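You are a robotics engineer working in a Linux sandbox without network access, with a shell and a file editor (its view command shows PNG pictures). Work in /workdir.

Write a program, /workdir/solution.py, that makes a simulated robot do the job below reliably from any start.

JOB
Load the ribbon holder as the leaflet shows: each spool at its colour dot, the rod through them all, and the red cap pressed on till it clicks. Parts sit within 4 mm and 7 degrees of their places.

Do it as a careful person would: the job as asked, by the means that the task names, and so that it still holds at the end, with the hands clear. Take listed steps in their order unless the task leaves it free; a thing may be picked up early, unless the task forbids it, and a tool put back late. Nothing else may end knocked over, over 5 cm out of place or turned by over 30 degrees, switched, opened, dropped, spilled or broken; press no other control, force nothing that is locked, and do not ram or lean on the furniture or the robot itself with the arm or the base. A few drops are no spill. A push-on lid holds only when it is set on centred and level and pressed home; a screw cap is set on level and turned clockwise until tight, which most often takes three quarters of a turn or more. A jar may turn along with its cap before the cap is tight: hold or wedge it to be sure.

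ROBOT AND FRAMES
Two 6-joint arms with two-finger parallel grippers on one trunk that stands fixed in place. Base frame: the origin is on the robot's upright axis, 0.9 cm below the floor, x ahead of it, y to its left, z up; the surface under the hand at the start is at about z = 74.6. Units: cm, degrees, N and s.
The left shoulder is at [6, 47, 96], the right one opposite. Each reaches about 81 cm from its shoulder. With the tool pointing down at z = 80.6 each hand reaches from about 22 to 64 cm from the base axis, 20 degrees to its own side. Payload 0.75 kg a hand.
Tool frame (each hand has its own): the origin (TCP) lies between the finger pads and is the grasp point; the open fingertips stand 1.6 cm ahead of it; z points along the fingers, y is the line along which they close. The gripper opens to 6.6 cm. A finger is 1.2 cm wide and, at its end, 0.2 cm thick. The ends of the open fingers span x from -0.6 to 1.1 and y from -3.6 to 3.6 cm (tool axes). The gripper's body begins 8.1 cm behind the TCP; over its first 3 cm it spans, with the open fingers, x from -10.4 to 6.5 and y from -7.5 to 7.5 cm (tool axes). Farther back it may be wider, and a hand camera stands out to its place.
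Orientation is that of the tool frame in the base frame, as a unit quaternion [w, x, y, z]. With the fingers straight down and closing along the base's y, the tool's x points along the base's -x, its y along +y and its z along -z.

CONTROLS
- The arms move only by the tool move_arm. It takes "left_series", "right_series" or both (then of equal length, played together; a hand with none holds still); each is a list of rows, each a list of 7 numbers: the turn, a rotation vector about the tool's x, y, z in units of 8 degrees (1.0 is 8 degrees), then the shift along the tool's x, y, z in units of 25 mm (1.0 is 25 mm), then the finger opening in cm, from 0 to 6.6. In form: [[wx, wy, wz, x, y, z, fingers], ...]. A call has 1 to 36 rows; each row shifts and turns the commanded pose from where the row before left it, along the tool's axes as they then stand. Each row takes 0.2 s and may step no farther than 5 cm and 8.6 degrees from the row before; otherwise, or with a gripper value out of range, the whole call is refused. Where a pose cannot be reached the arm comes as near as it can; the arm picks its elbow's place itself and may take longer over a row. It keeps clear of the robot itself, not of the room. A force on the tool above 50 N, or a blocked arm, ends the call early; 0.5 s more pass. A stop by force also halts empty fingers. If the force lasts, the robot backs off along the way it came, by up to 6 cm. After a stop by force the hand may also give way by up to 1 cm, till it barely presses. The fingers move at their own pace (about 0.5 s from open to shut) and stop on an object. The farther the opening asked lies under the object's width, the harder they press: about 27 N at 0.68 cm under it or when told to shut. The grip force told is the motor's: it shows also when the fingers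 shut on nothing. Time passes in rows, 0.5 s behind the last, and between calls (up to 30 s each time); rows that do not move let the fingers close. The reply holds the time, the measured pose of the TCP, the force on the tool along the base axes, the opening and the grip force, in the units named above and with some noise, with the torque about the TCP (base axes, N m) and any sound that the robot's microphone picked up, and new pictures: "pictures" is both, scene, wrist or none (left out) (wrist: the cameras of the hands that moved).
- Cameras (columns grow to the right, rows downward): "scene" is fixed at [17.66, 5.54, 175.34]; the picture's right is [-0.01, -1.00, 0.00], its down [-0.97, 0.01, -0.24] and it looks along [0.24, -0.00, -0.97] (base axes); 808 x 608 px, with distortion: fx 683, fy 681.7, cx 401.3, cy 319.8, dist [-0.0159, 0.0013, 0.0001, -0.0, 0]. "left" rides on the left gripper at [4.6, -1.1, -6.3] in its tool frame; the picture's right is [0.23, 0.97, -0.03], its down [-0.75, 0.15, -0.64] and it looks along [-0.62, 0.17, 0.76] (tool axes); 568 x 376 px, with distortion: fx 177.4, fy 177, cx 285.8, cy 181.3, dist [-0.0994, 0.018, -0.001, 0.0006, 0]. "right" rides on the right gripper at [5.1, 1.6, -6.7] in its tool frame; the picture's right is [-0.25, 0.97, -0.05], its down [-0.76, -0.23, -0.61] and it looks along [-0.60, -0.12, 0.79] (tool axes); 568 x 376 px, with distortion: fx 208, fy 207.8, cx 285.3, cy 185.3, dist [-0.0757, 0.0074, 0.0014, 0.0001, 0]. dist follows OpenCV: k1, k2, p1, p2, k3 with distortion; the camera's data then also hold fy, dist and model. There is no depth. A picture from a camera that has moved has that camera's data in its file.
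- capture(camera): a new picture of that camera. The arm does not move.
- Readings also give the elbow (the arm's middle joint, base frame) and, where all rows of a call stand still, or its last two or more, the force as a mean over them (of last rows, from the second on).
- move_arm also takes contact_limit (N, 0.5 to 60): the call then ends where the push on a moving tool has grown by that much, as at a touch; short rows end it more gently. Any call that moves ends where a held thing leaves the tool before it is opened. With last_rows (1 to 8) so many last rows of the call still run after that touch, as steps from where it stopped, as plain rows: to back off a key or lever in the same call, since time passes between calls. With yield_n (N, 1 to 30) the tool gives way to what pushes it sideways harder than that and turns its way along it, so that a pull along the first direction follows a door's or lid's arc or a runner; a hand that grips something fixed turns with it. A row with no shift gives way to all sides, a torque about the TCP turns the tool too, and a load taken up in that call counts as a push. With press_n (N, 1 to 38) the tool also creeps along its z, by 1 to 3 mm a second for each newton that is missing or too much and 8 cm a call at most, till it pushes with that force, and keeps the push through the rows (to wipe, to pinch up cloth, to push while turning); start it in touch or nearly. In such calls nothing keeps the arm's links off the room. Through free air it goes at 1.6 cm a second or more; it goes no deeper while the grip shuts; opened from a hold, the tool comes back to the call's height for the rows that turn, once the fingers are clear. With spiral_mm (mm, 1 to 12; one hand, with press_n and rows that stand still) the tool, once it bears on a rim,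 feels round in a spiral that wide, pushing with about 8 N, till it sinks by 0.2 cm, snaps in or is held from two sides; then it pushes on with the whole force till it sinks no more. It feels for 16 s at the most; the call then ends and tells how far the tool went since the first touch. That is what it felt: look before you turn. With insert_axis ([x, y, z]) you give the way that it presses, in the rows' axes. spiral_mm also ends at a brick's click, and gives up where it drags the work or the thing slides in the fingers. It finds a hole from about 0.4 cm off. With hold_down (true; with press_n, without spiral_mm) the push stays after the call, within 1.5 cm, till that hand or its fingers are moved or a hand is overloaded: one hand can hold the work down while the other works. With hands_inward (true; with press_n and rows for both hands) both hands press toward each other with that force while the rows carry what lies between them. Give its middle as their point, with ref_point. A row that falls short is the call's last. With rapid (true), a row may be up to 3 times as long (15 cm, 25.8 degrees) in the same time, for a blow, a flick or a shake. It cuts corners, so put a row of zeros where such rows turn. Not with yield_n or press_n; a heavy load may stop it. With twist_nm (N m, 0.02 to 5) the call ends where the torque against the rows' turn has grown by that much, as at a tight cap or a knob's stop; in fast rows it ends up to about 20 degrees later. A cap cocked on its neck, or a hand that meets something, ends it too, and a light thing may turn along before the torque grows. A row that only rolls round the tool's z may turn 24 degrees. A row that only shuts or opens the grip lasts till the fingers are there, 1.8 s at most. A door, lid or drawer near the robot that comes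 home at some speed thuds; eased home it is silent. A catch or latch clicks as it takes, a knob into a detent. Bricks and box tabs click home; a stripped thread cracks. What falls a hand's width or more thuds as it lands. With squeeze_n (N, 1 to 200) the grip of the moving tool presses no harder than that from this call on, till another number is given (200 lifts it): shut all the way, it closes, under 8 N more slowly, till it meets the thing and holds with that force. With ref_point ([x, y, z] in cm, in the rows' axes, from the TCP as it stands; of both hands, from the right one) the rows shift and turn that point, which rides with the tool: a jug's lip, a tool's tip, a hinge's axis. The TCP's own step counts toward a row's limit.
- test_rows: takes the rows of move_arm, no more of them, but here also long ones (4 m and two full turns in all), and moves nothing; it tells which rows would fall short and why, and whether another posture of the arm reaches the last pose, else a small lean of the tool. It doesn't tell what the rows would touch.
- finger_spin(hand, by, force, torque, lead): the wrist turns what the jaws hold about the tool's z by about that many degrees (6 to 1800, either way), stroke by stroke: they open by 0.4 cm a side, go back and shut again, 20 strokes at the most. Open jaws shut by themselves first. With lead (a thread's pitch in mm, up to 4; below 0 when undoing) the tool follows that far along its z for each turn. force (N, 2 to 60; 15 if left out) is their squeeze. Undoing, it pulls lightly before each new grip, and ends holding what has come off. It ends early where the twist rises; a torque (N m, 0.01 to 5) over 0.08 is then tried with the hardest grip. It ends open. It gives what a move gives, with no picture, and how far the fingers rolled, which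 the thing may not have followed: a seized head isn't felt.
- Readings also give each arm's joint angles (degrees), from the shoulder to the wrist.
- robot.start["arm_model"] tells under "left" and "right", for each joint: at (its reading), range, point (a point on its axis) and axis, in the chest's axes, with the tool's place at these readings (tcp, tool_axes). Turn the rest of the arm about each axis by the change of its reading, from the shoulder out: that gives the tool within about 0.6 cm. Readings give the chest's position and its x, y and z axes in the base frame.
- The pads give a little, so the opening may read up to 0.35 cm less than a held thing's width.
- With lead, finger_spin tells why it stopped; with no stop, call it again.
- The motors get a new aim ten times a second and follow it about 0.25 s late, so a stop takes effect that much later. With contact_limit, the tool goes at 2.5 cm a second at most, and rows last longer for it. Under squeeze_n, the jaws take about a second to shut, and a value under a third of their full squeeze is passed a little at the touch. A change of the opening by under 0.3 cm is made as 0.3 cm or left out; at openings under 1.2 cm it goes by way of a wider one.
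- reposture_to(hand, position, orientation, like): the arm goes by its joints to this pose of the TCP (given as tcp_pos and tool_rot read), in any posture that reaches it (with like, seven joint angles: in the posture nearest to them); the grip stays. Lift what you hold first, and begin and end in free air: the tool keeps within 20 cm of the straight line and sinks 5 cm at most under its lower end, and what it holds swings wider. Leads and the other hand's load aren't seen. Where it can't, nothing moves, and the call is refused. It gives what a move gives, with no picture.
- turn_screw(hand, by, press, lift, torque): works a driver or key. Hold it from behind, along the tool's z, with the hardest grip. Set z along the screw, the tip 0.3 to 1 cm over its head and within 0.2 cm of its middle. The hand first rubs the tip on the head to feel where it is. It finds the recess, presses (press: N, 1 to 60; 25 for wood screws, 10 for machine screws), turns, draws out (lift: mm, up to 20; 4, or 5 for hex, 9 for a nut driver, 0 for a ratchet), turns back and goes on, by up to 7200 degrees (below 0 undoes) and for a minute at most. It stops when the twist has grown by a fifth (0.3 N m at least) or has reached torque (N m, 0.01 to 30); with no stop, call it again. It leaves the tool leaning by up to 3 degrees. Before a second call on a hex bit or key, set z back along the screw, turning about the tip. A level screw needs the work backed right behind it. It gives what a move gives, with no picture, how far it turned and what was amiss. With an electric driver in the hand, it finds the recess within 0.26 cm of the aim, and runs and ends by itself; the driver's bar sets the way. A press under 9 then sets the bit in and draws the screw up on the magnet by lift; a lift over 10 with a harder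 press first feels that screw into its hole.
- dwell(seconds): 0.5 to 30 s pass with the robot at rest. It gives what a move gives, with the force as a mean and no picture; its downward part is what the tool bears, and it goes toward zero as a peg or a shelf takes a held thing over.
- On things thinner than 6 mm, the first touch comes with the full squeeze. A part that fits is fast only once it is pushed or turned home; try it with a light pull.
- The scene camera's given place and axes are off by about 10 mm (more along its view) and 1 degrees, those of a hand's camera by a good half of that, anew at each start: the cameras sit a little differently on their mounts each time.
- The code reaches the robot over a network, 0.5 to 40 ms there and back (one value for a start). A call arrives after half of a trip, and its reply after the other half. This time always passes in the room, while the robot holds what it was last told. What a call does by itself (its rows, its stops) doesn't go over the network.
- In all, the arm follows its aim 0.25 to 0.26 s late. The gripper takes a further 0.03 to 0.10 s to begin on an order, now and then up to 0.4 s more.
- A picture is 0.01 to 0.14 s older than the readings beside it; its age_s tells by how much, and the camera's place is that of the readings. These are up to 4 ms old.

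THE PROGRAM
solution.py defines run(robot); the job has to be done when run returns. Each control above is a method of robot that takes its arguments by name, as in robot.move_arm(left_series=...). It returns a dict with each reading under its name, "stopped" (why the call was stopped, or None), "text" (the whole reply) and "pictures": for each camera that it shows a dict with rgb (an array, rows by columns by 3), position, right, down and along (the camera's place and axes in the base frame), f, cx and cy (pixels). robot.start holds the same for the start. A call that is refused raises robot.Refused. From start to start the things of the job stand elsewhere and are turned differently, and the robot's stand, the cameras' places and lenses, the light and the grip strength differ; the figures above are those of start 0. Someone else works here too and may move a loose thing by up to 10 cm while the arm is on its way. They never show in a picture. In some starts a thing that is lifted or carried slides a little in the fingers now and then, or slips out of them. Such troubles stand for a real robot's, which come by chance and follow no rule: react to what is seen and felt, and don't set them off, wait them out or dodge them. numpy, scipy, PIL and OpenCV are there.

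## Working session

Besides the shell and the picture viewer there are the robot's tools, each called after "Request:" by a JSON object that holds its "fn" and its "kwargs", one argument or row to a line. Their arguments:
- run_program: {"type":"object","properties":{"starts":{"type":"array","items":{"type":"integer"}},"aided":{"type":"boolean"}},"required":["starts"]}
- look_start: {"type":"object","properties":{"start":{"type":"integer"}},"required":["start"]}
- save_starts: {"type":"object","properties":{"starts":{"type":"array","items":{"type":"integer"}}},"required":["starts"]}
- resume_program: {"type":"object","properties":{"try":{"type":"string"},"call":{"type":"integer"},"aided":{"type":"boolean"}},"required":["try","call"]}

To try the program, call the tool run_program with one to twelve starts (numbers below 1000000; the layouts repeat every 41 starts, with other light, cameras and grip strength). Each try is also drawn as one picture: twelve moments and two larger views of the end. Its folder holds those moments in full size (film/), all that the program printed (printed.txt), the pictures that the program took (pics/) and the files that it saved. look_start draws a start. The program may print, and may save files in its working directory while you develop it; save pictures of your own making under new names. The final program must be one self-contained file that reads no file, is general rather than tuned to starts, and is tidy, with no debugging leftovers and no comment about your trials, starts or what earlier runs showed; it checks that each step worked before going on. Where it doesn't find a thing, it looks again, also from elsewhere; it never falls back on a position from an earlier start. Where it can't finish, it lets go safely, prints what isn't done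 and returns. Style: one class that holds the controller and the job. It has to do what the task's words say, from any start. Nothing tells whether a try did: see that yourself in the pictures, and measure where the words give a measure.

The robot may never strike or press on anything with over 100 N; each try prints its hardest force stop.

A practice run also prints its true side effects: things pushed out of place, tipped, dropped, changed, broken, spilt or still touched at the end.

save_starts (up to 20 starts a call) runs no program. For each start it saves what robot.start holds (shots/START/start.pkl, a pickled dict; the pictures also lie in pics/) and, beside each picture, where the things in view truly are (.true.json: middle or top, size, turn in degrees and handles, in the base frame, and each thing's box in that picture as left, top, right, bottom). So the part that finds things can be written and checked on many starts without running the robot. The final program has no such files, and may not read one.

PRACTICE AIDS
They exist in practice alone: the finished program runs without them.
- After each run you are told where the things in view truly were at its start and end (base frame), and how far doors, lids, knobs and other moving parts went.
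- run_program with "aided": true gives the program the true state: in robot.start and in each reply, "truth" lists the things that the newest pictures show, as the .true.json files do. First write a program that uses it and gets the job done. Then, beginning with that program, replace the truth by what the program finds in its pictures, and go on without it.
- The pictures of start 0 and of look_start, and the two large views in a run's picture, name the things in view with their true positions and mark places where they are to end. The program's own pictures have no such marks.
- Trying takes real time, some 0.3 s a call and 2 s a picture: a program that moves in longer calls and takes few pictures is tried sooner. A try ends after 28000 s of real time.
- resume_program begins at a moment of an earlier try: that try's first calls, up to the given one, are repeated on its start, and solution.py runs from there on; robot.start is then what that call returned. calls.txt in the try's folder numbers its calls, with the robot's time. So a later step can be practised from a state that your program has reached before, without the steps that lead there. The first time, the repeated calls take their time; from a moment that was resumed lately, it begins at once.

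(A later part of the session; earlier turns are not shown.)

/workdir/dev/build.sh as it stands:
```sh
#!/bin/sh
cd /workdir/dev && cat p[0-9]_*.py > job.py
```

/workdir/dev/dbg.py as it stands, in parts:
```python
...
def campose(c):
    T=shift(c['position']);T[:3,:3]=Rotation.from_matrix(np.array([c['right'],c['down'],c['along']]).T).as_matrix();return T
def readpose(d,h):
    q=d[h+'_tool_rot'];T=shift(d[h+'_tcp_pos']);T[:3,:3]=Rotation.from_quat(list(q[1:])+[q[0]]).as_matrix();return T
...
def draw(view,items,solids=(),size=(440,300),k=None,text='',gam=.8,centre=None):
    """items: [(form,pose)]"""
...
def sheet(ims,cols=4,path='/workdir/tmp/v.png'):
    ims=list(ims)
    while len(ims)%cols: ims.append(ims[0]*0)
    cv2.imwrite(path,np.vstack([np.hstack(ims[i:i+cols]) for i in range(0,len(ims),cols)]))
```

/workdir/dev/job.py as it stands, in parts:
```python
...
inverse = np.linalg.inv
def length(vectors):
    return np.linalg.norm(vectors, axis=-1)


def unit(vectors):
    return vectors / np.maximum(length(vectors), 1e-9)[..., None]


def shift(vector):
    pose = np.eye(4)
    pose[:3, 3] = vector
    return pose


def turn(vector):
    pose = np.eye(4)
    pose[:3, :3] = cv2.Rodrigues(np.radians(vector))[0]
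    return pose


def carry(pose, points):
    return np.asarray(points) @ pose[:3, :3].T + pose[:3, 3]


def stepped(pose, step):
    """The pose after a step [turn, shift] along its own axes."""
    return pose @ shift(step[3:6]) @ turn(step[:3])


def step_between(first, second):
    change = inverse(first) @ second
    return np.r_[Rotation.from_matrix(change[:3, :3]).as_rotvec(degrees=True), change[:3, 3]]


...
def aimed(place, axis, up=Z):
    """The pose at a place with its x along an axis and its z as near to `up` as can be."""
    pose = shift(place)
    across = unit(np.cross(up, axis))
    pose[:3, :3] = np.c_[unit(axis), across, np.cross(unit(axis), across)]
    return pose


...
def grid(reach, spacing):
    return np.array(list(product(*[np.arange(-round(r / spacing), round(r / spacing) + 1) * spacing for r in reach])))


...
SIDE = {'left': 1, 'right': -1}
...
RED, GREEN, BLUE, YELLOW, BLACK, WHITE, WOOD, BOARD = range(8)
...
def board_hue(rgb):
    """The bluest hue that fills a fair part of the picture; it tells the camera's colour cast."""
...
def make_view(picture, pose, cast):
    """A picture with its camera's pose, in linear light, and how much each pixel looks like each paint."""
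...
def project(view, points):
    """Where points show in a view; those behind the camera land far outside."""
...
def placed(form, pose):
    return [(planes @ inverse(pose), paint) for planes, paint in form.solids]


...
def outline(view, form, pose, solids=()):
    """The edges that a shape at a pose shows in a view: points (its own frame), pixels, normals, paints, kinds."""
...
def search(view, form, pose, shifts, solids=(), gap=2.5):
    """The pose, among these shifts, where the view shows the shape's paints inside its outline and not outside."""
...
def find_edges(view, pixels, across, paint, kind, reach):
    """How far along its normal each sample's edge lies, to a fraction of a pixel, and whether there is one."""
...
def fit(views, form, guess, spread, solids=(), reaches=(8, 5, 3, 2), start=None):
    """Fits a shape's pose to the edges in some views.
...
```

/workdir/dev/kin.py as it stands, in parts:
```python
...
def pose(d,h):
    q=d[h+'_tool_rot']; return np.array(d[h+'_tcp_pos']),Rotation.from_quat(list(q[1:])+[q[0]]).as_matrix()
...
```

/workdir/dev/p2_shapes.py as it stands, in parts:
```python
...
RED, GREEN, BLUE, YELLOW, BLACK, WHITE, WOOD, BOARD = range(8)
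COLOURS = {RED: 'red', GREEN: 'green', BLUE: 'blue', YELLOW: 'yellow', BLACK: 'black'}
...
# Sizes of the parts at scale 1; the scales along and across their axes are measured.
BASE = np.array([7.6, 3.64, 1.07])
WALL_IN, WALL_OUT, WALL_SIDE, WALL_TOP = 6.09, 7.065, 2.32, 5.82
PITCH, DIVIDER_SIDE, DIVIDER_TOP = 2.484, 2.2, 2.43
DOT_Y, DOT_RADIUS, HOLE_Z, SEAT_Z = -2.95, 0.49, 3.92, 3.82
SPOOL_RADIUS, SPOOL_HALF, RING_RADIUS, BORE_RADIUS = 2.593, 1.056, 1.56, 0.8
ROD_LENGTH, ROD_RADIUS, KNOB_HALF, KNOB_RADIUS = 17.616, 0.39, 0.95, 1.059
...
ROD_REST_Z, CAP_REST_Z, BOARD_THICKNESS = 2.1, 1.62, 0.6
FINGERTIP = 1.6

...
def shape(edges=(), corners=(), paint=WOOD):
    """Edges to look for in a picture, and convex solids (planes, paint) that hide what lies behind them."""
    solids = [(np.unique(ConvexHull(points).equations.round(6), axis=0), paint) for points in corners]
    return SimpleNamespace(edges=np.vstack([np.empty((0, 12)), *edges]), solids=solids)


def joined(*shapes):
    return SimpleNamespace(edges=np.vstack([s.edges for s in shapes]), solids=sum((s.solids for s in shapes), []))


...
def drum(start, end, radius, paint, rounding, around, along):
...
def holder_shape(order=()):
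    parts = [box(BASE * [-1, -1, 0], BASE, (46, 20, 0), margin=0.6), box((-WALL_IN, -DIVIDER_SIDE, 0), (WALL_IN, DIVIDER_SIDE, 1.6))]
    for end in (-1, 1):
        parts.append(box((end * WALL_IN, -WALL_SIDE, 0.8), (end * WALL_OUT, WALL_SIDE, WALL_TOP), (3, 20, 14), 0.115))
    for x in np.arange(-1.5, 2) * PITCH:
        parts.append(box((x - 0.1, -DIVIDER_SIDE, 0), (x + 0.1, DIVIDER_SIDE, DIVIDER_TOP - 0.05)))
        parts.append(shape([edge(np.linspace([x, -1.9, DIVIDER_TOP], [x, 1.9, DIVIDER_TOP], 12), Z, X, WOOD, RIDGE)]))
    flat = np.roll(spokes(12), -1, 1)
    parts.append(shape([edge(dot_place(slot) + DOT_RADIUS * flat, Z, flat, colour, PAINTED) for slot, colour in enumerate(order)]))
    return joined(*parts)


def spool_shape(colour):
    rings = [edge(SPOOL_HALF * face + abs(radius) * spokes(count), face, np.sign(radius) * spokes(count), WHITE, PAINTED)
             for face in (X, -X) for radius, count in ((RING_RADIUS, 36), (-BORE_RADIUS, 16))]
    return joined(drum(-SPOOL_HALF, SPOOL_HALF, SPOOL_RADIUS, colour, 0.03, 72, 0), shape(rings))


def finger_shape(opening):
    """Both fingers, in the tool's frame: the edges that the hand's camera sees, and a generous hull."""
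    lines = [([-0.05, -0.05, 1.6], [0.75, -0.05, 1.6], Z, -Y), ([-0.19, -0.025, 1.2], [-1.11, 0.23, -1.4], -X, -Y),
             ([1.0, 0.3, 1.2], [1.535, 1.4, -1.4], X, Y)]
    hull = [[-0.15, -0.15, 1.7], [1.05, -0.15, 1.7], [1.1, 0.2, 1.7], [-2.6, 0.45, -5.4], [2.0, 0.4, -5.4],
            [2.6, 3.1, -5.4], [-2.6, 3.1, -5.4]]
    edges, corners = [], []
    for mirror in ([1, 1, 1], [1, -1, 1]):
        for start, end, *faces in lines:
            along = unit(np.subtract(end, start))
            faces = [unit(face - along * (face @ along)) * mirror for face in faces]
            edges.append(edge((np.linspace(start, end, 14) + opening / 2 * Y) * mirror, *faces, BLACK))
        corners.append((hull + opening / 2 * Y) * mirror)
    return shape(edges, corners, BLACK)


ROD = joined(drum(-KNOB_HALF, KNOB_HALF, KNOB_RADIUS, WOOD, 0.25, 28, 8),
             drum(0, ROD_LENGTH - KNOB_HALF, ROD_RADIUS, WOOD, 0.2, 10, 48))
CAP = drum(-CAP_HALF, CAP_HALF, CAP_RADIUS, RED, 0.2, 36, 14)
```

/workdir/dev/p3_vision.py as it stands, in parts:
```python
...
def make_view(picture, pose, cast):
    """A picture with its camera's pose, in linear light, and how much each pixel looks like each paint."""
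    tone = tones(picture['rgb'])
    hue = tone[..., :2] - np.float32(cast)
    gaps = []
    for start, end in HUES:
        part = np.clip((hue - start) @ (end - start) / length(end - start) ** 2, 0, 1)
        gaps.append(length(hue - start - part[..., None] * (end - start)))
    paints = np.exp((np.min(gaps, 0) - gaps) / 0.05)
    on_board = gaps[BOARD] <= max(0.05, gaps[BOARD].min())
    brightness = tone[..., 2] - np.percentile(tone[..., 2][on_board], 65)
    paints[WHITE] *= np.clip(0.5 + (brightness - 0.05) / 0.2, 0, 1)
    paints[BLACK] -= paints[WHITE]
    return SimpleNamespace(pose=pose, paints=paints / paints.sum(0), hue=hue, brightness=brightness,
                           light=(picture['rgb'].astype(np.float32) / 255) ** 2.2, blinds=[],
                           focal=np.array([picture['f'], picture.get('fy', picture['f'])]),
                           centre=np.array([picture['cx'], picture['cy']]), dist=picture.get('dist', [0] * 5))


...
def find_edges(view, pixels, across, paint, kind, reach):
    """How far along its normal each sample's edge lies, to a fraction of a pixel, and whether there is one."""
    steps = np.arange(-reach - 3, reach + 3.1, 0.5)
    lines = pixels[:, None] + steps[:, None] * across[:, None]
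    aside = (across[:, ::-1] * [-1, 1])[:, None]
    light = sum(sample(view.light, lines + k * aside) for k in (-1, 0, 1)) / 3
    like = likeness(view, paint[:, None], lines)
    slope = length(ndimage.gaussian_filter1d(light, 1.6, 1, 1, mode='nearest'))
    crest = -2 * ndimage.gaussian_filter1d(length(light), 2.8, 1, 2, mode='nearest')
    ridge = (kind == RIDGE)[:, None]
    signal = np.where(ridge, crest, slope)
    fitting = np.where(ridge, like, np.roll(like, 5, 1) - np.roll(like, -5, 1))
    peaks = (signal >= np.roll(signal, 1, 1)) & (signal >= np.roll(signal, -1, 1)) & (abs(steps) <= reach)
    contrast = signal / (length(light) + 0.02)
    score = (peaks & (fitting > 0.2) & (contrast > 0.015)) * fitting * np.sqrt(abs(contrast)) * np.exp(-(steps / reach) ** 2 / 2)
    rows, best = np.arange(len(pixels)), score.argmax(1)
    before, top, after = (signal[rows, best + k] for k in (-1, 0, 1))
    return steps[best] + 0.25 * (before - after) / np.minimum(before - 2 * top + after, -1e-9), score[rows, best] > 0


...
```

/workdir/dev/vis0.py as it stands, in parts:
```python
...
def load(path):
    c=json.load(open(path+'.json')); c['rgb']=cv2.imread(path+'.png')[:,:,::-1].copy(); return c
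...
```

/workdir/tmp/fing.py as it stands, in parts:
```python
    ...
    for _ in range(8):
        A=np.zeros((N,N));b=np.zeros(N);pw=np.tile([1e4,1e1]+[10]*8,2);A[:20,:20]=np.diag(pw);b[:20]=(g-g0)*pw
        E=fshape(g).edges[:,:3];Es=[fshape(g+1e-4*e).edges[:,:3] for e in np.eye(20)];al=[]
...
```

View /workdir/tmp/v.png

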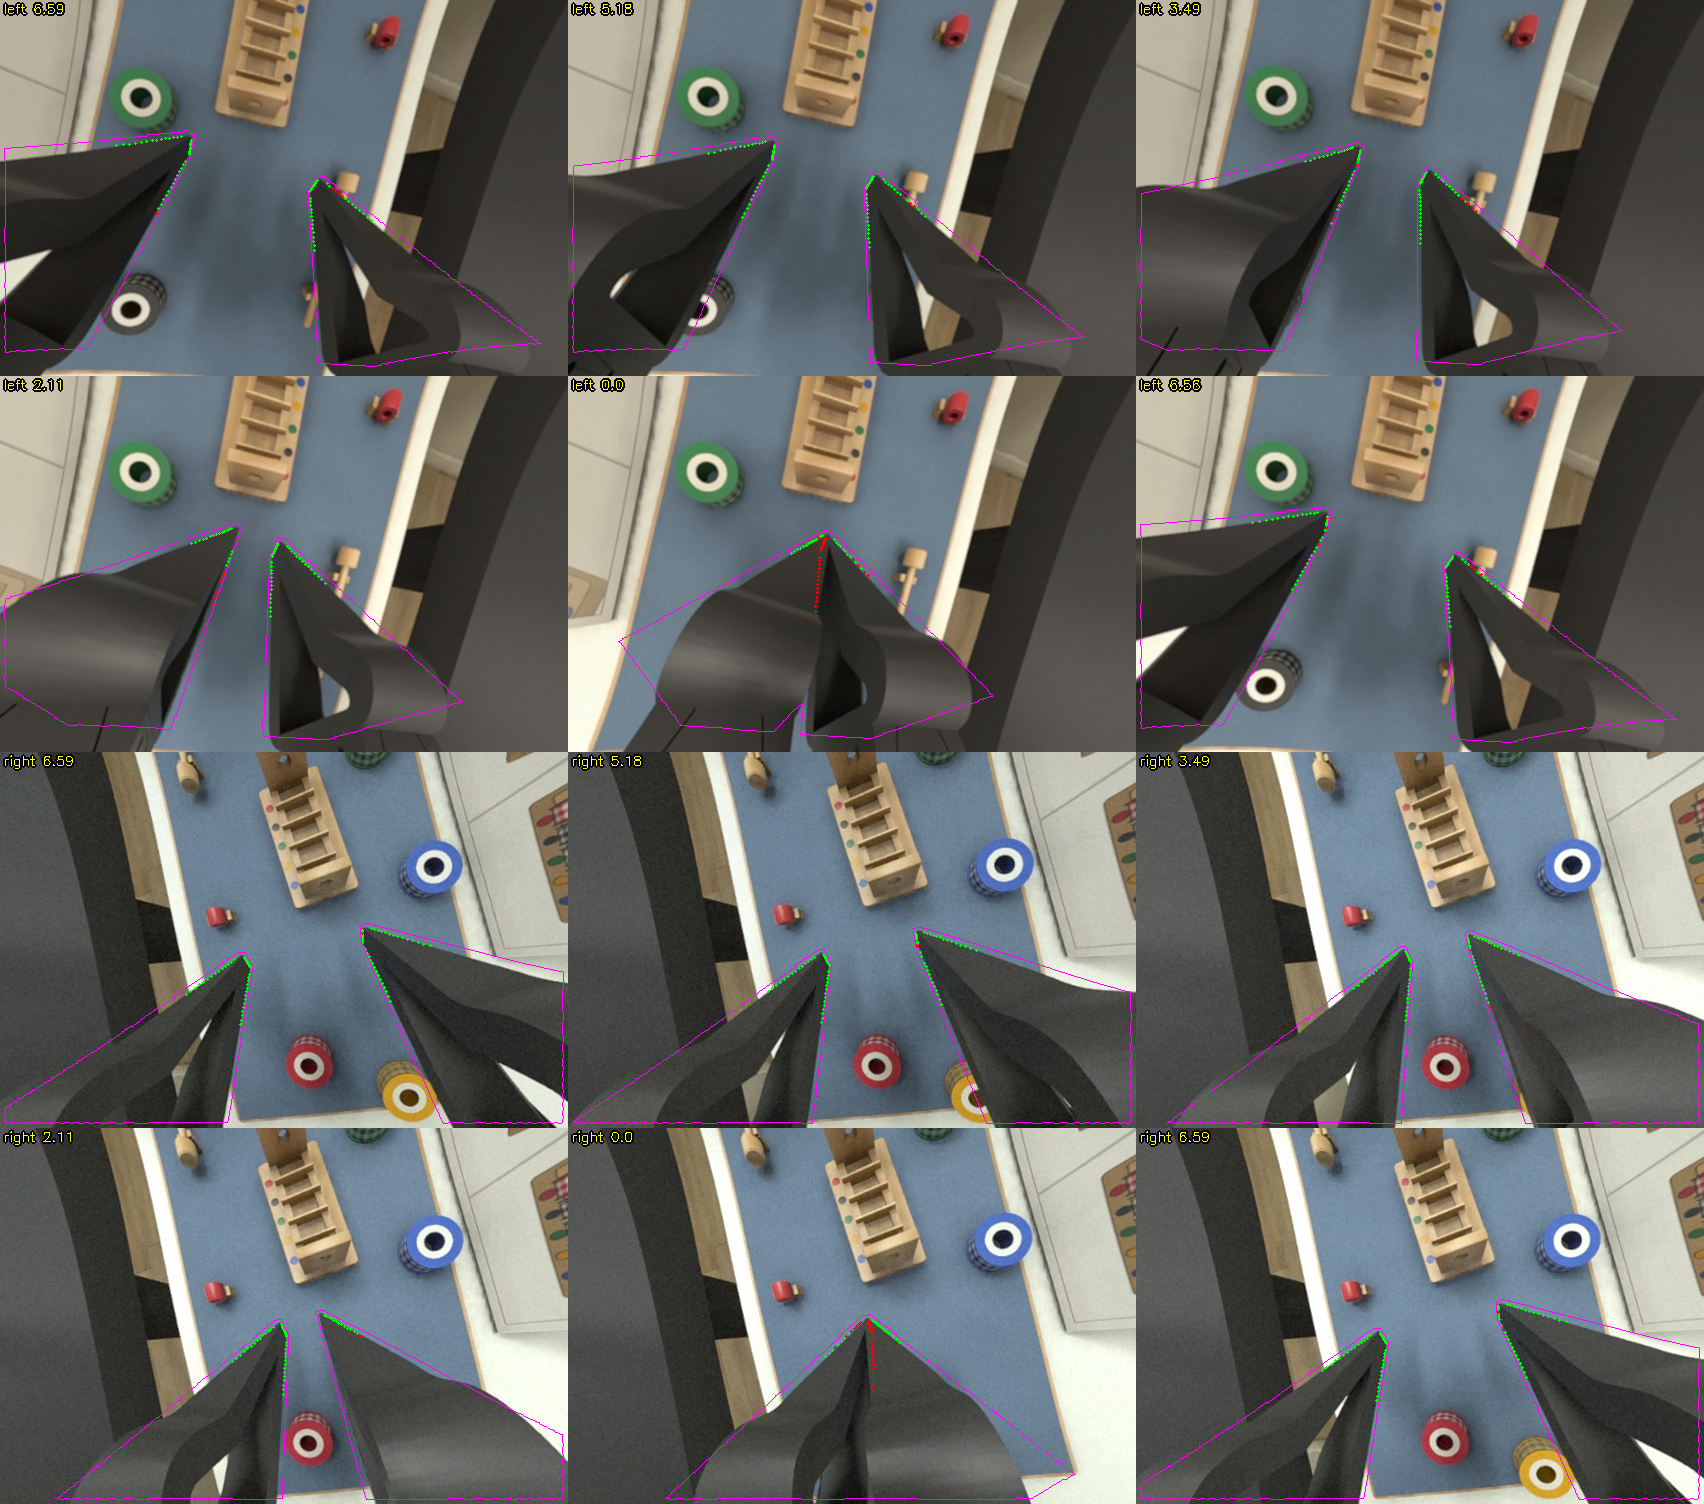

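```bash
cd /workdir && sed -i 's/\[1e4,1e1\]/[1e7,1e7]/' tmp/fing.py && OMP_NUM_THREADS=1 python tmp/fing.py | tail -6 | head -2; cat tmp/err.py; python - <<'E'
import pickle,numpy as np,sys
sys.path.insert(0,'dev')
from dbg import *
L=pickle.load(open('runs/004_start22/log.pkl','rb'))
from collections import Counter
print(Counter((e[0],e[1],e[1] in e[3]['pictures']) for e in L))
print(L[5][3]['text'])
print(L[5][3]['left_joint angles'],L[5][3]['left_tool_rot'],L[5][3]['left_tcp_pos'],{k:v for k,v in L[0][3]['pictures']['left'].items() if k!='rgb'})
E
```

```text
2 80 [[-0.0, -0.0, -0.276, 0.03, -1.199, 0.284, 0.935, 0.358, 1.463, 1.463], [0.0, 0.0, -0.3, 0.0, -0.75, 0.0, 0.96, 0.22, 1.6, 0.95]] 0.06883188066334171 
 [ 0.07 -0.09 -0.05  0.   -0.07  0.07] [-0.11 -0.15  0.09 -0.01 -0.03 -0.04] [0.52 0.35 0.56 0.17 0.14 0.35] [1.58 0.89 1.24 0.44 0.34 0.89]
import sys;sys.path.insert(0,'tmp')
from cal import *
np.set_printoptions(precision=2)
D=pickle.load(open('tmp/D.pkl','rb'))
for st in ST:
  for h in SIDE:
    S=[x for x in D if x['st']==st and x['h']==h];Z=[]
    for x in S:
        c=x['c'];p,R=pose(x['d'],h);Z.append((R.T@(c['position']-p),R.T@camR(c)))
    mp=np.mean([z[0] for z in Z],0);mR=Rotation.from_matrix([z[1] for z in Z]).mean().as_matrix()
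    for x in S:
        c=x['c'];R=Rotation.from_matrix(camR(c)).as_matrix()@mR.T;x['qr']=ik(h,c['position']-R@mp,R)
        Rh=rot('z',x['H']['yaw']);ph=np.array(x['H']['centre'])-[0,0,(2.983-.12)*x['sc'][1]]
        x['Rt']=Rh@x['R'].T;x['pt']=ph-x['Rt']@x['t']
        x['eR']=np.degrees(Rotation.from_matrix(R.T@x['Rt']@mR.T).as_rotvec());x['ep']=x['pt']-c['position']
        qt=ik(h,x['pt']-x['Rt']@mR.T@mp,x['Rt']@mR.T);x['dq']=qt-x['qr'] if qt is not None else None
    if st==13:
      for x in S: print(x['tag'],np.round(x['qr']),'eR',x['eR'],'ep',x['ep'],'dq',x['dq'],'c-r',x['q']-x['qr'])
    def res(z):
        r=[]
        for x in S:
            p,R=fk(h,x['qr']+z[:6]);r+=list(p+R@(mp+z[6:9])-x['pt'])+list(np.degrees(Rotation.from_matrix((R@Rotation.from_rotvec(np.radians(z[9:12])).as_matrix()@mR)@x['Rt'].T).as_rotvec())*.3)
        return np.r_[r,z[:6]*.03,z[6:9]*.3,z[9:12]*.3]
    s=least_squares(res,np.zeros(12));r=s.fun[:-12].reshape(-1,6);print(st,h,s.x,'rms',r.std(0)/[1,1,1,.3,.3,.3])
Counter({('small0', 'left', False): 12, ('small1', 'left', False): 12, ('small2', 'left', False): 12, ('small3', 'left', False): 12, ('small4', 'left', False): 12, ('small5', 'left', False): 12, ('small0', 'right', False): 12, ('small1', 'right', False): 12, ('small2', 'right', False): 12, ('small3', 'right', False): 12, ('small4', 'right', False): 12, ('small5', 'right', False): 12, ('view', 'right', True): 11, ('view', 'left', True): 4, ('park', 'left', True): 2, ('park', 'right', True): 2, ('small0', 'left', True): 2, ('small1', 'left', True): 2, ('small2', 'left', True): 2, ('small3', 'left', True): 2, ('small4', 'left', True): 2, ('small5', 'left', True): 2, ('small0', 'right', True): 2, ('small1', 'right', True): 2, ('small2', 'right', True): 2, ('small3', 'right', True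): 2, ('small4', 'right', True): 2, ('small5', 'right', True): 2, ('start', None, False): 1, ('base', 'left', False): 1, ('', 'left', False): 1, ('base', 'right', False): 1, ('', 'right', False): 1})
time_s: 14.6
left_tcp_pos: [46.39, 0.52, 82.81]
left_tool_rot: [0.181, 0.686, -0.684, 0.169]
left_wrist_force: [-0.2, 1.9, -4.8]
left_wrist_torque: [-0.11, -0.05, -0.06]
left_gripper_width: 6.61
left_gripper_force: 0.1
left_joint angles: [42.2, 50.0, 0.0, 60.3, 27.1, 53.4, 119.1]
left_elbow: [25.9, 29.02, 110.71]
right_tcp_pos: [33.03, -31.67, 102.95]
right_tool_rot: [-0.003, 0.0, 1.0, 0.004]
right_wrist_force: [7.1, 4.1, 3.0]
right_wrist_torque: [-0.09, 0.04, -0.09]
right_gripper_width: 6.61
right_gripper_force: 0.0
right_joint angles: [29.2, -8.8, 0.0, 105.7, 0.6, 83.1, 29.0]
right_elbow: [7.1, -46.4, 126.59]
left joints allow a turn about the tool's z of: [290.0, -50.0]
chest position: [0.0, 0.02, 96.0]
chest axes: [[1.0, 0.0, 0.0], [0.0, 1.0, 0.0], [0.0, 0.0, 1.0]]
[42.2, 50.0, 0.0, 60.3, 27.1, 53.4, 119.1] [0.181, 0.686, -0.684, 0.169] [46.39, 0.52, 82.81] {'position': array([ 32.  ,  17.42, 107.41]), 'right': array([-0.27,  0.96,  0.04]), 'down': array([0.82, 0.2 , 0.54]), 'along': array([ 0.51,  0.18, -0.84]), 'f': 179.8, 'cx': 301.0, 'cy': 186.3, 'fy': 180.3, 'dist': array([-0.11,  0.03,  0.  , -0.  ,  0.  ]), 'model': 'radial', 'age_s': 0.118}
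```

```bash
cd /workdir && python - <<'E'
s=open('/workdir/dev/p2_shapes.py').read()
a=s.index('    lines = [([-0.05');b=s.index('    edges, corners = [], []\n    for mirror')
s=s[:a]+'''    lines = [([-0.05, 0, 1.6], [0.7, 0, 1.6], Z, -Y), ([-0.276, 0.03, 1.2], [-1.2, 0.284, -1.4], -X, -Y),
             ([0.935, 0.358, 1.2], [1.463, 1.463, -1.4], X, Y)]
    hull = [[-0.2, -0.1, 1.7], [1.0, -0.1, 1.7], [1.05, 0.25, 1.7], [-2.9, 0.5, -6.2], [2.0, 0.45, -6.2],
            [2.7, 3.5, -6.2], [-2.9, 3.5, -6.2]]
'''+s[b:]
open('/workdir/dev/p2_shapes.py','w').write(s)
E
dev/build.sh; cat > tmp/t2.py <<'E'
import sys;sys.path.insert(0,'dev')
from dbg import *
import time
ORD={22:'rbgky',13:'rkgyb',27:'rbykg'};K=dict(r=RED,g=GREEN,b=BLUE,y=YELLOW,k=BLACK)
def scaled(form,sc):
    e=form.edges.copy();e[:,:3]*=sc;e[:,9]*=sc[1]
    return SimpleNamespace(edges=e,solids=[(p/np.r_[sc,1],c) for p,c in form.solids])
def load(run):
    L=pickle.load(open(f'runs/{run}/log.pkl','rb'));d0=L[0][3];cast={h:board_hue(c['rgb']) for h,c in d0['pictures'].items()};mount={};V=[]
    for h in SIDE:
        c=d0['pictures'][h];v=make_view(c,inverse(readpose(d0,h))@campose(c),cast[h]);F=shape([finger_shape(6.6).edges])
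        p,s=search(v,F,np.eye(4),grid((1.6,1.2,1.6),.16));r=fit([v],F,np.eye(4),np.array([.2,.2,.2,1,1,1]),start=p,reaches=(5,3,2));mount[h]=inverse(r.pose)@v.pose
    for tag,h,q,d in L:
        if h in d['pictures'] and not tag.startswith('small'):
            v=make_view(d['pictures'][h],readpose(d,h)@mount[h],cast[h]);v.h=h;v.tag=tag;v.read=readpose(d,h);v.T={t['name']:t for t in d['truth']};v.g=d[h+'_gripper_width']
            v.blinds=placed(finger_shape(v.g),v.read);V.append(v)
    b=[t for t in d0['truth'] if 'board' in t['name']][0];sc=np.array([b['size'][0]/70/1.0175]+[b['size'][1]/32/.992]*2)
    return V,mount,sc
if __name__=='__main__':
  ims=[]
  for st in ORD:
    V,mount,sc=load(f'004_start{st}');F=scaled(holder_shape([K[c] for c in ORD[st]]),sc)
    for v in V:
        if 'ribbon holder' not in v.T: continue
        H=v.T['ribbon holder'];g=shift(np.array(H['centre'])-[0,0,2.983*sc[1]])@turn(H['yaw']*Z);t0=time.time()
        p,s=search(v,F,g,grid((3,3,0),.15))
        r=fit([v],F,g,np.array([3,3,3,2,2,2,.05]),start=p,reaches=(12,8,5,3,2))
        print(st,v.h,v.tag,round(float(s),2),r.count,round(r.share,2),round(length(r.pose[:3,0]),4),round(time.time()-t0,2))
        ims.append((r.share,draw(v,[(F,r.pose)],text=f'{st} {v.h} {r.count} {r.share:.2f}')))
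  ims.sort(key=lambda x:x[0]);sheet([x[1] for x in ims[:10]+ims[-6:]])
E
rm -f tmp/v.png; OMP_NUM_THREADS=1 python tmp/t2.py | column -c 200
```

```text
bash: column: command not found
Exception ignored on flushing sys.stdout:
BrokenPipeError: [Errno 32] Broken pipe
```

View /workdir/tmp/v.png

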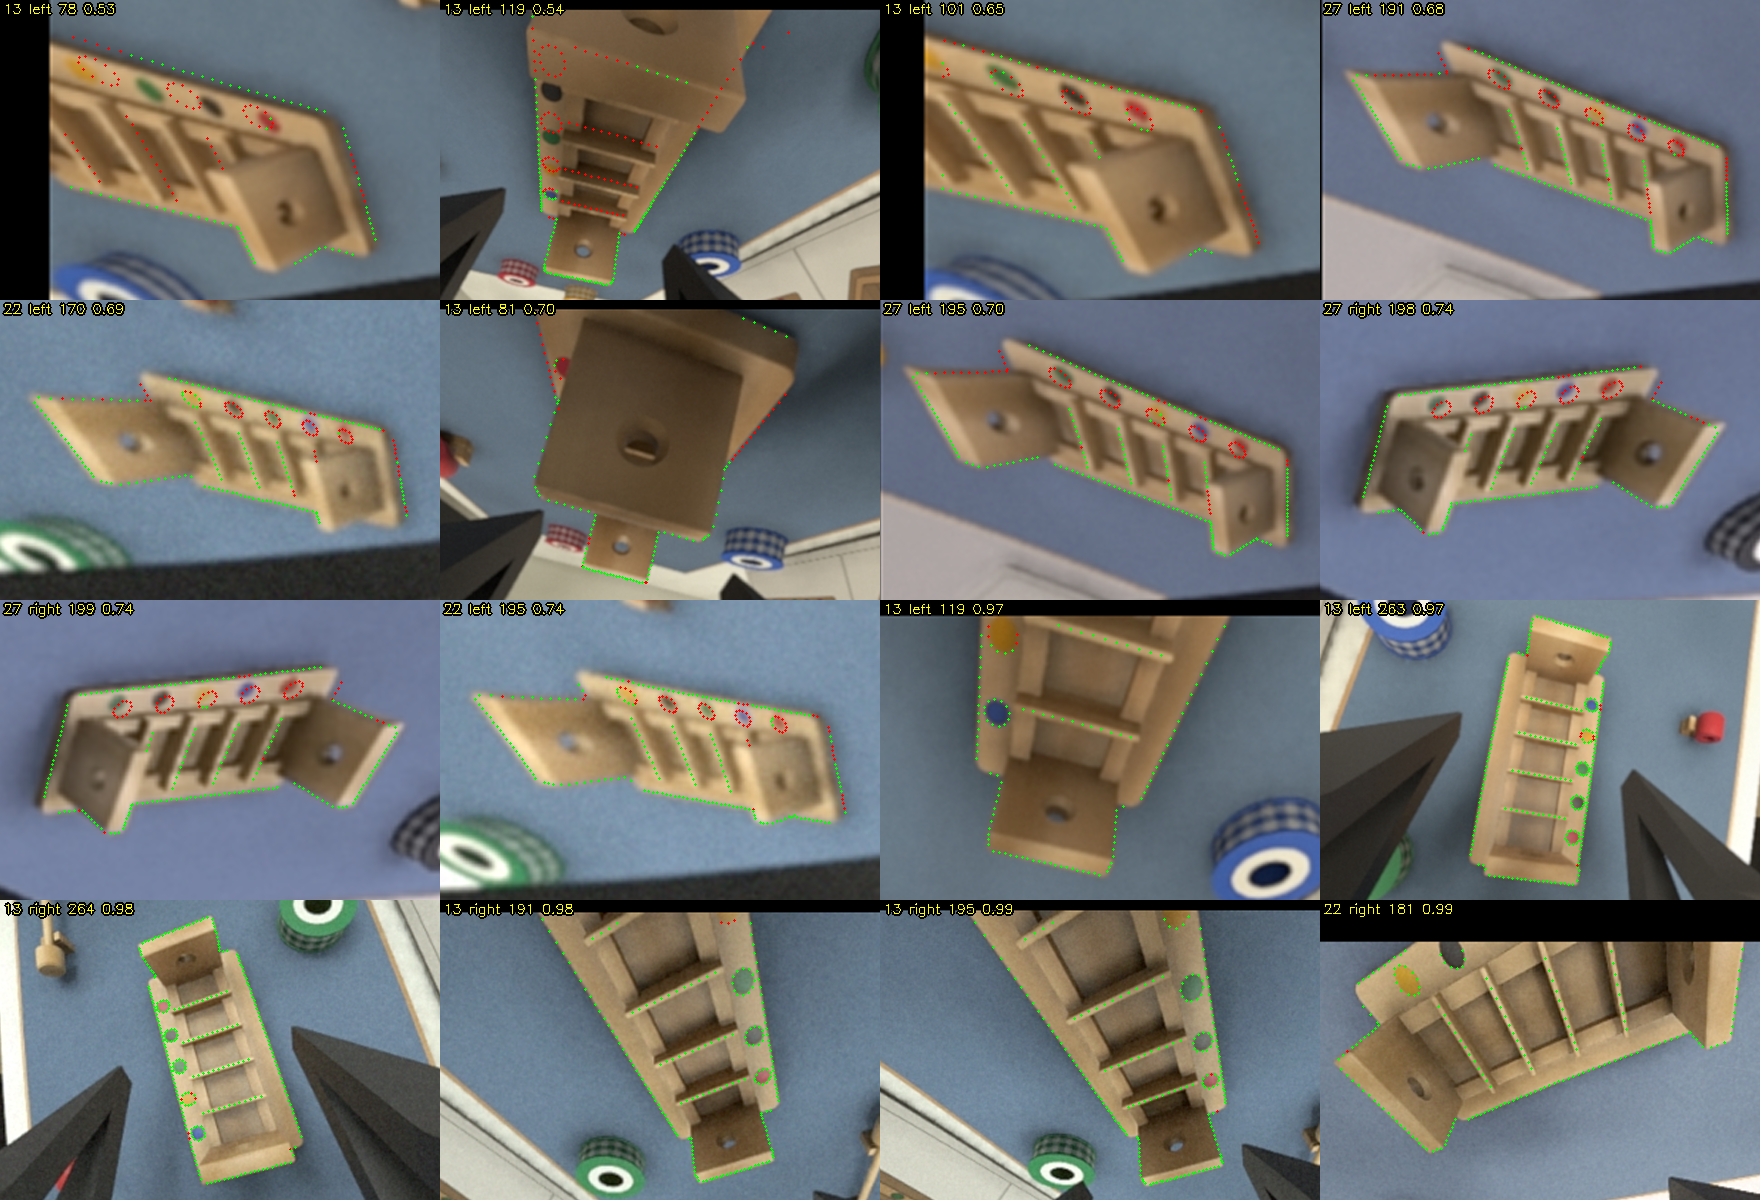

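```bash
cd /workdir && python - <<'E'
s=open('/workdir/dev/p3_vision.py').read()
a=s.index("    paints = np.exp((np.min(gaps");b=s.index("                           light=(picture")
s=s[:a]+'''    on_board = gaps[BOARD] <= max(0.05, gaps[BOARD].min())
    brightness = tone[..., 2] - np.percentile(tone[..., 2][on_board], 65)
    gaps[WHITE] += np.maximum(0.25 - brightness, 0)
    gaps[BLACK] += np.maximum(brightness + 0.1, 0)
    return SimpleNamespace(pose=pose, paints=1 / (1 + np.array(gaps) / 0.15), hue=hue, brightness=brightness,
'''+s[b:]
s=s.replace('''    slope = length(ndimage.gaussian_filter1d(light, 1.6, 1, 1, mode='nearest'))
''','''    own = unit((light * like[..., None] ** 4).sum(1))[:, None]
    change = ndimage.gaussian_filter1d(light, 1.8, 1, 1, mode='nearest')
    slope = length(change - 0.8 * own * (change * own).sum(2)[..., None])  # mere shading counts for little
''')
s=s.replace("(fitting > 0.2) & (contrast > 0.015)","(fitting > 0.12) & (contrast > 0.01)")
open('/workdir/dev/p3_vision.py','w').write(s)
E
dev/build.sh; sed -i 's/p,s=search(v,F,g,grid((3,3,0),.15))/p,s=search(v,F,g,grid((3,3,2),.3))/; s/reaches=(12,8,5,3,2))/reaches=(12,12,8,8,5,5,3,2))/' tmp/t2.py; rm -f tmp/v.png; OMP_NUM_THREADS=1 python tmp/t2.py | paste - - -
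```

```text
22 left park 0.42 178 0.72 1.0078 0.29	22 right park 0.39 215 0.82 1.0067 0.18	22 left view 0.33 224 0.93 1.0081 0.17
22 left view 0.3 130 0.87 1.0024 0.12	22 left view 0.33 261 0.95 0.9948 0.18	22 left view 0.34 262 0.97 1.0059 0.3
22 left park 0.42 197 0.75 1.0423 0.18	22 right view 0.39 143 0.99 1.0061 0.11	22 right view 0.34 181 0.99 1.0091 0.13
22 right view 0.36 219 0.93 1.003 0.15	22 right view 0.28 187 0.99 1.0059 0.14	22 right view 0.37 205 1.0 1.0086 0.15
22 right view 0.37 265 0.97 1.0088 0.19	22 right view 0.38 203 0.89 0.9912 0.16	22 right view 0.43 204 1.0 1.0109 0.15
22 right view 0.42 265 0.94 1.0298 0.19	22 right view 0.42 260 0.98 1.0069 0.19	22 right view 0.45 262 0.97 1.0093 0.28
22 right park 0.39 224 0.82 1.0095 0.17	13 left park 0.51 119 0.77 1.0172 0.08	13 right park 0.49 214 0.84 1.0029 0.17
13 left view 0.28 167 0.95 0.9973 0.11	13 left view 0.28 121 0.88 1.0058 0.1	13 left view 0.3 214 0.93 1.01 0.15
13 left view 0.28 99 0.85 0.9916 0.09	13 left view 0.33 122 0.99 1.0095 0.1	13 left view 0.38 242 0.97 1.0069 0.17
13 left view 0.41 266 0.98 1.008 0.18	13 left park 0.48 144 0.8 1.015 0.08	13 right view 0.37 183 0.88 1.0047 0.13
13 right view 0.41 165 0.96 1.0047 0.12	13 right view 0.46 194 0.98 1.0139 0.13	13 right view 0.39 251 0.96 1.0033 0.17
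13 right view 0.41 182 0.86 0.9871 0.14	13 right view 0.5 192 0.99 1.0112 0.13	13 right view 0.45 276 0.98 1.0221 0.2
13 right view 0.42 262 0.97 1.0066 0.17	13 right view 0.48 265 0.98 1.0082 0.17	13 right park 0.49 210 0.8 1.0001 0.16
27 left park 0.38 224 0.83 1.0161 0.18	27 right park 0.32 224 0.84 1.0021 0.17	27 left view 0.42 122 0.99 0.9986 0.09
27 left view 0.34 160 0.98 0.9996 0.1	27 left view 0.3 214 0.98 1.0013 0.13	27 left view 0.28 142 0.89 1.0056 0.11
27 left view 0.32 170 0.94 1.0083 0.13	27 left view 0.34 226 0.89 1.009 0.17	27 left view 0.34 178 0.9 0.9931 0.13
27 left view 0.32 175 0.99 1.0092 0.13	27 left view 0.41 278 0.95 1.027 0.21	27 left view 0.43 260 0.97 1.0068 0.17
27 left view 0.32 262 0.98 1.0085 0.17	27 left park 0.4 223 0.82 0.9994 0.18	27 right view 0.24 167 0.95 0.9956 0.11
27 right view 0.21 161 0.99 1.0017 0.11	27 right view 0.29 166 0.93 1.004 0.12	27 right view 0.27 213 0.91 1.0061 0.16
27 right view 0.23 140 0.89 0.9906 0.13	27 right view 0.31 164 0.94 1.0058 0.13	27 right view 0.35 285 0.99 1.0145 0.19
27 right view 0.3 252 0.97 1.0043 0.16	27 right view 0.29 268 0.98 1.0064 0.18	27 right park 0.31 219 0.82 0.9998 0.17
```

```bash
cd /workdir && sed -i 's/parts = \[box(BASE \* \[-1, -1, 0\], BASE, (46, 20, 0), margin=0.6)/parts = [box(BASE * [-1, -1, 0], BASE, (46, 20, 0), BASE_BEVEL, 0.6)/; s/(3, 20, 14), 0.115))/(3, 20, 14), WALL_BEVEL))/; s/^FINGERTIP = 1.6/FINGERTIP = 1.6\nBASE_BEVEL, WALL_BEVEL = 0.1, 0.115/' dev/p2_shapes.py && dev/build.sh && cat > tmp/dims.py <<'E'
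import sys;sys.path.insert(0,'tmp')
from t2 import *
def refine(items,make,g0,prior,spread,iters=5):
    """items: list of (view,pose,sc,arg); alternate remeasuring and Gauss-Newton on shared dims g"""
    g=np.array(g0,float);n=len(g);poses=[i[1] for i in items]
    for it in range(iters):
        A=np.diag(1/np.array(prior)**2.);b=(g-g0)/np.array(prior)**2;al=[];cache={}
        for k,(v,p0,sc,arg) in enumerate(items):
            key=(tuple(sc),str(arg))
            if key not in cache: cache[key]=[scaled(make(g+1e-4*e,arg),sc) for e in np.r_[np.zeros((1,n)),np.eye(n)]]
            Fs=cache[key];poses[k]=p=fit([v],Fs[0],p0,spread,start=poses[k],reaches=(3,2)).pose
            pts,px,ac,pa,ki=outline(v,Fs[0],p);off,ok=find_edges(v,px,ac,pa,ki,3);J=[]
            for F in Fs[1:]:
                o=outline(v,F,p);j=length(o[0][None]-pts[:,None]).argmin(1);d=((o[1][j]-px)*ac).sum(1)*1e4;J.append(np.where(abs(d)<500,d,0))
            for e in np.diag(spread): J.append(((project(v,carry(stepped(p,1e-3*e),pts))-px)*ac).sum(1)*1e3)
            J=np.array(J)[:,ok];r=-off[ok];w=1/(1+(r/.4)**2);H=J*w@J.T;H[n:,n:]+=np.eye(6);q=J*w@r;al+=list(r)
            q[n:]+=step_between(p0,p)/spread
            M=H[:n,n:]@inverse(H[n:,n:]);A+=H[:n,:n]-M@H[n:,:n];b+=q[:n]-M@q[n:]
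        g=g-np.linalg.solve(A,b);print(np.round(g,3).tolist(),round(np.median(np.abs(al)),3),np.mean(np.abs(al)<.5).round(3))
    print('sd',np.sqrt(np.diag(inverse(A))).round(3).tolist())
    return g,poses
def mk(g,order):
    job.BASE=g[:3].copy();job.BASE_BEVEL,job.WALL_IN,job.WALL_OUT,job.WALL_SIDE,job.WALL_TOP,job.WALL_BEVEL,job.PITCH,job.DIVIDER_TOP,job.DOT_Y,job.DOT_RADIUS=g[3:]
    return job.holder_shape(order)
if __name__=='__main__':
  items=[]
  for st in ORD:
    V,mount,sc=load(f'004_start{st}');order=[K[c] for c in ORD[st]];F=scaled(holder_shape(order),sc)
    for v in V:
        if v.tag!='view': continue
        H=v.T['ribbon holder'];g=shift(np.array(H['centre'])-[0,0,2.983*sc[1]])@turn(H['yaw']*Z)
        p,s=search(v,F,g,grid((3,3,2),.3));r=fit([v],F,g,np.array([3,3,3,2,2,2]),start=p,reaches=(12,12,8,8,5,5,3,2));items.append((v,r.pose,sc,order))
  g0=np.r_[BASE,BASE_BEVEL,WALL_IN,WALL_OUT,WALL_SIDE,WALL_TOP,WALL_BEVEL,PITCH,DIVIDER_TOP,DOT_Y,DOT_RADIUS];g0[0]=7.61
  g,poses=refine(items,mk,g0,[1e-4]+[.3]*12,np.array([5,5,5,3,3,3.]),8)
  R=[(fit([v],scaled(mk(g,o),sc),p,np.array([3,3,3,2,2,2,.05]),reaches=(3,2)),v,sc,o) for (v,_,sc,o),p in zip(items,poses)]
  print(np.round([length(r[0].pose[:3,0]) for r in R],3).tolist())
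  R.sort(key=lambda r:r[0].share);sheet([draw(v,[(scaled(mk(g,o),sc),r.pose)],text=f'{r.count} {r.share:.2f}') for r,v,sc,o in R[:8]])
E
rm -f tmp/v.png; time OMP_NUM_THREADS=1 python tmp/dims.py
```

```text
[7.61, 3.64, 1.049, 0.123, 6.091, 7.059, 2.317, 5.824, 0.107, 2.482, 2.446, -2.944, 0.484] 0.153 0.914
[7.61, 3.639, 1.041, 0.129, 6.089, 7.057, 2.317, 5.822, 0.108, 2.482, 2.446, -2.943, 0.483] 0.114 0.935
[7.61, 3.638, 1.037, 0.131, 6.088, 7.056, 2.316, 5.819, 0.109, 2.482, 2.443, -2.942, 0.483] 0.111 0.936
[7.61, 3.638, 1.034, 0.131, 6.088, 7.056, 2.316, 5.817, 0.11, 2.481, 2.441, -2.942, 0.483] 0.11 0.936
[7.61, 3.637, 1.033, 0.131, 6.088, 7.056, 2.316, 5.815, 0.11, 2.481, 2.44, -2.942, 0.483] 0.11 0.936
[7.61, 3.637, 1.032, 0.131, 6.087, 7.055, 2.316, 5.815, 0.11, 2.481, 2.439, -2.942, 0.483] 0.11 0.936
[7.61, 3.637, 1.032, 0.131, 6.087, 7.055, 2.316, 5.814, 0.11, 2.481, 2.439, -2.942, 0.483] 0.11 0.936
[7.61, 3.637, 1.032, 0.131, 6.087, 7.055, 2.316, 5.814, 0.11, 2.481, 2.439, -2.942, 0.483] 0.11 0.936
sd [0.0, 0.004, 0.019, 0.021, 0.012, 0.011, 0.005, 0.021, 0.023, 0.003, 0.02, 0.004, 0.002]
[0.999, 1.006, 0.99, 1.0, 1.004, 1.002, 0.998, 1.0, 0.998, 1.001, 1.003, 1.0, 1.015, 0.999, 1.001, 0.999, 1.0, 0.998, 1.0, 1.0, 1.0, 1.002, 1.001, 0.998, 1.003, 0.999, 1.001, 1.001, 1.012, 1.0, 1.001, 1.0, 0.996, 0.994, 1.0, 1.001, 0.999, 1.002, 0.999, 1.013, 1.0, 1.001, 0.997, 0.997, 0.997, 0.997, 0.996, 0.996, 1.007, 0.999, 1.001]
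real	0m36.551s
user	0m34.737s
sys	0m1.792s
```

```bash
cd /workdir && python - <<'E'
s=open('/workdir/dev/p2_shapes.py').read()
s=s.replace('[7.6, 3.64, 1.07]','[7.61, 3.637, 1.032]').replace('6.09, 7.065, 2.32, 5.82','6.087, 7.055, 2.316, 5.814').replace('2.484, 2.2, 2.43','2.481, 2.2, 2.44').replace('-2.95, 0.49,','-2.942, 0.483,').replace('0.1, 0.115','0.13, 0.11')
open('/workdir/dev/p2_shapes.py','w').write(s)
E
dev/build.sh; cat > tmp/dims2.py <<'E'
import sys;sys.path.insert(0,'tmp')
from dims import *
NAME={v:k for k,v in COLOURS.items()}
sp=[];rod=[];cap=[]
for run,st in(('005_start13',13),('004_start22',22),('004_start13',13),('004_start27',27)):
    V,mount,sc=load(run);HF=scaled(holder_shape([K[c] for c in ORD[st]]),sc);T={}
    for v in V:
        T.update(v.T)
        H=T['ribbon holder'];g=shift(np.array(H['centre'])-[0,0,2.983*sc[1]])@turn(H['yaw']*Z)
        v.anch=False
        if len(outline(v,HF,g)[0])>150:
            p,s=search(v,HF,g,grid((3,3,2),.3));r=fit([v],HF,g,np.array([3,3,3,2,2,2]),start=p,reaches=(12,12,8,8,5,5,3,2))
            if r.share>.88 and r.count>150: M=g@inverse(r.pose);v.pose=M@v.pose;v.blinds=placed(finger_shape(v.g),M@v.read)+placed(HF,g);v.anch=True
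        for n,t in v.T.items():
            c=np.array(t['centre']);ax=turn((t['yaw']-90)*Z)[:3,0]
            if 'spool' in n: col=NAME[n.split()[0]];F=spool_shape(col);p0=aimed(c,Z,X);lst=sp
            elif n=='ribbon rod': col=0;F=ROD;p0=aimed(c-ax*(ROD_LENGTH/2-KNOB_HALF)*sc[0],ax);lst=rod
            elif 'cap' in n: col=0;F=CAP;p0=aimed(c,ax);lst=cap
            else: continue
            F=scaled(F,sc)
            if length(c-v.pose[:3,3])>22 or len(outline(v,F,p0)[0])<(45 if lst is cap else 100): continue
            p,s=search(v,F,p0,grid((.4,.4,.4),.1) if v.anch else grid((2,2,1.5),.2));r=fit([v],F,p0,np.array([.01,3,3,1,1,1]),start=p)
            if r.share>.6 and r.count>30: lst.append((v,r.pose,sc,col));v.__dict__[id(r.pose).__str__()]=(t,g[2,3])
print(len(sp),len(rod),len(cap))
def mks(g,c):
    job.SPOOL_RADIUS,job.SPOOL_HALF,job.RING_RADIUS,job.BORE_RADIUS=g;return job.spool_shape(c)
def mkr(g,c): return joined(drum(-KNOB_HALF,g[0],g[1],WOOD,g[2],28,8),drum(0,g[3]-KNOB_HALF,g[4],WOOD,g[5],10,48))
def mkc(g,c): return drum(-g[0],g[0],g[1],RED,g[2],36,14)
ims=[]
for lst,m,g0,pr in((sp,mks,[2.593,1.056,1.56,.8],[1e-4,.2,.2,.2]),(rod,mkr,[.95,1.059,.25,17.616,.39,.2],[.3,.1,.2,1e-4,.1,.1]),(cap,mkc,[1.056,1.059,.2],[.1,1e-4,.2])):
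    g,P=refine(lst,m,np.array(g0),pr,np.array([.01,3,3,1,1,1]),5)
    print('height',np.round([(p[2,3]-v.__dict__[str(id(p0))][1])/sc[1 if lst is not sp else 0] for (v,p0,sc,c),p in zip(lst,P) if v.anch],2).tolist())
    o=np.argsort([length(p[:3,3]-i[0].pose[:3,3]) for i,p in zip(lst,P)])[:4]
    ims+=[draw(lst[i][0],[(scaled(m(g,lst[i][3]),lst[i][2]),P[i])],size=(440,400)) for i in o]
sheet(ims)
E
rm -f tmp/v.png; time OMP_NUM_THREADS=1 python tmp/dims2.py
```

```text
16 5 22
[2.593, 1.064, 1.578, 0.935] 0.189 0.75
[2.593, 1.067, 1.586, 0.952] 0.138 0.901
[2.593, 1.068, 1.589, 0.957] 0.129 0.916
[2.593, 1.068, 1.59, 0.957] 0.127 0.915
[2.593, 1.068, 1.59, 0.958] 0.126 0.914
sd [0.0, 0.008, 0.006, 0.006]
height [1.31, 1.1, 1.13, 1.09, 1.14, 0.98, 1.12, 0.92]
[0.974, 1.044, 0.253, 17.616, 0.376, 0.213] 0.218 0.817
[0.977, 1.035, 0.252, 17.616, 0.37, 0.212] 0.146 0.867
[0.978, 1.031, 0.247, 17.616, 0.367, 0.209] 0.147 0.901
[0.98, 1.029, 0.247, 17.616, 0.366, 0.208] 0.147 0.905
[0.981, 1.028, 0.248, 17.616, 0.366, 0.208] 0.144 0.894
sd [0.039, 0.015, 0.055, 0.0, 0.005, 0.097]
height []
[1.058, 1.059, 0.244] 0.194 0.791
[1.06, 1.059, 0.267] 0.174 0.802
[1.06, 1.059, 0.277] 0.16 0.812
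[1.06, 1.059, 0.282] 0.157 0.816
[1.06, 1.059, 0.285] 0.153 0.815
sd [0.014, 0.0, 0.033]
height [1.27, 1.08, 1.56, 1.44, 0.92, 1.24, 1.37, 1.34, 1.41, 1.11, 1.53]
real	0m24.459s
user	0m22.890s
sys	0m1.576s
```

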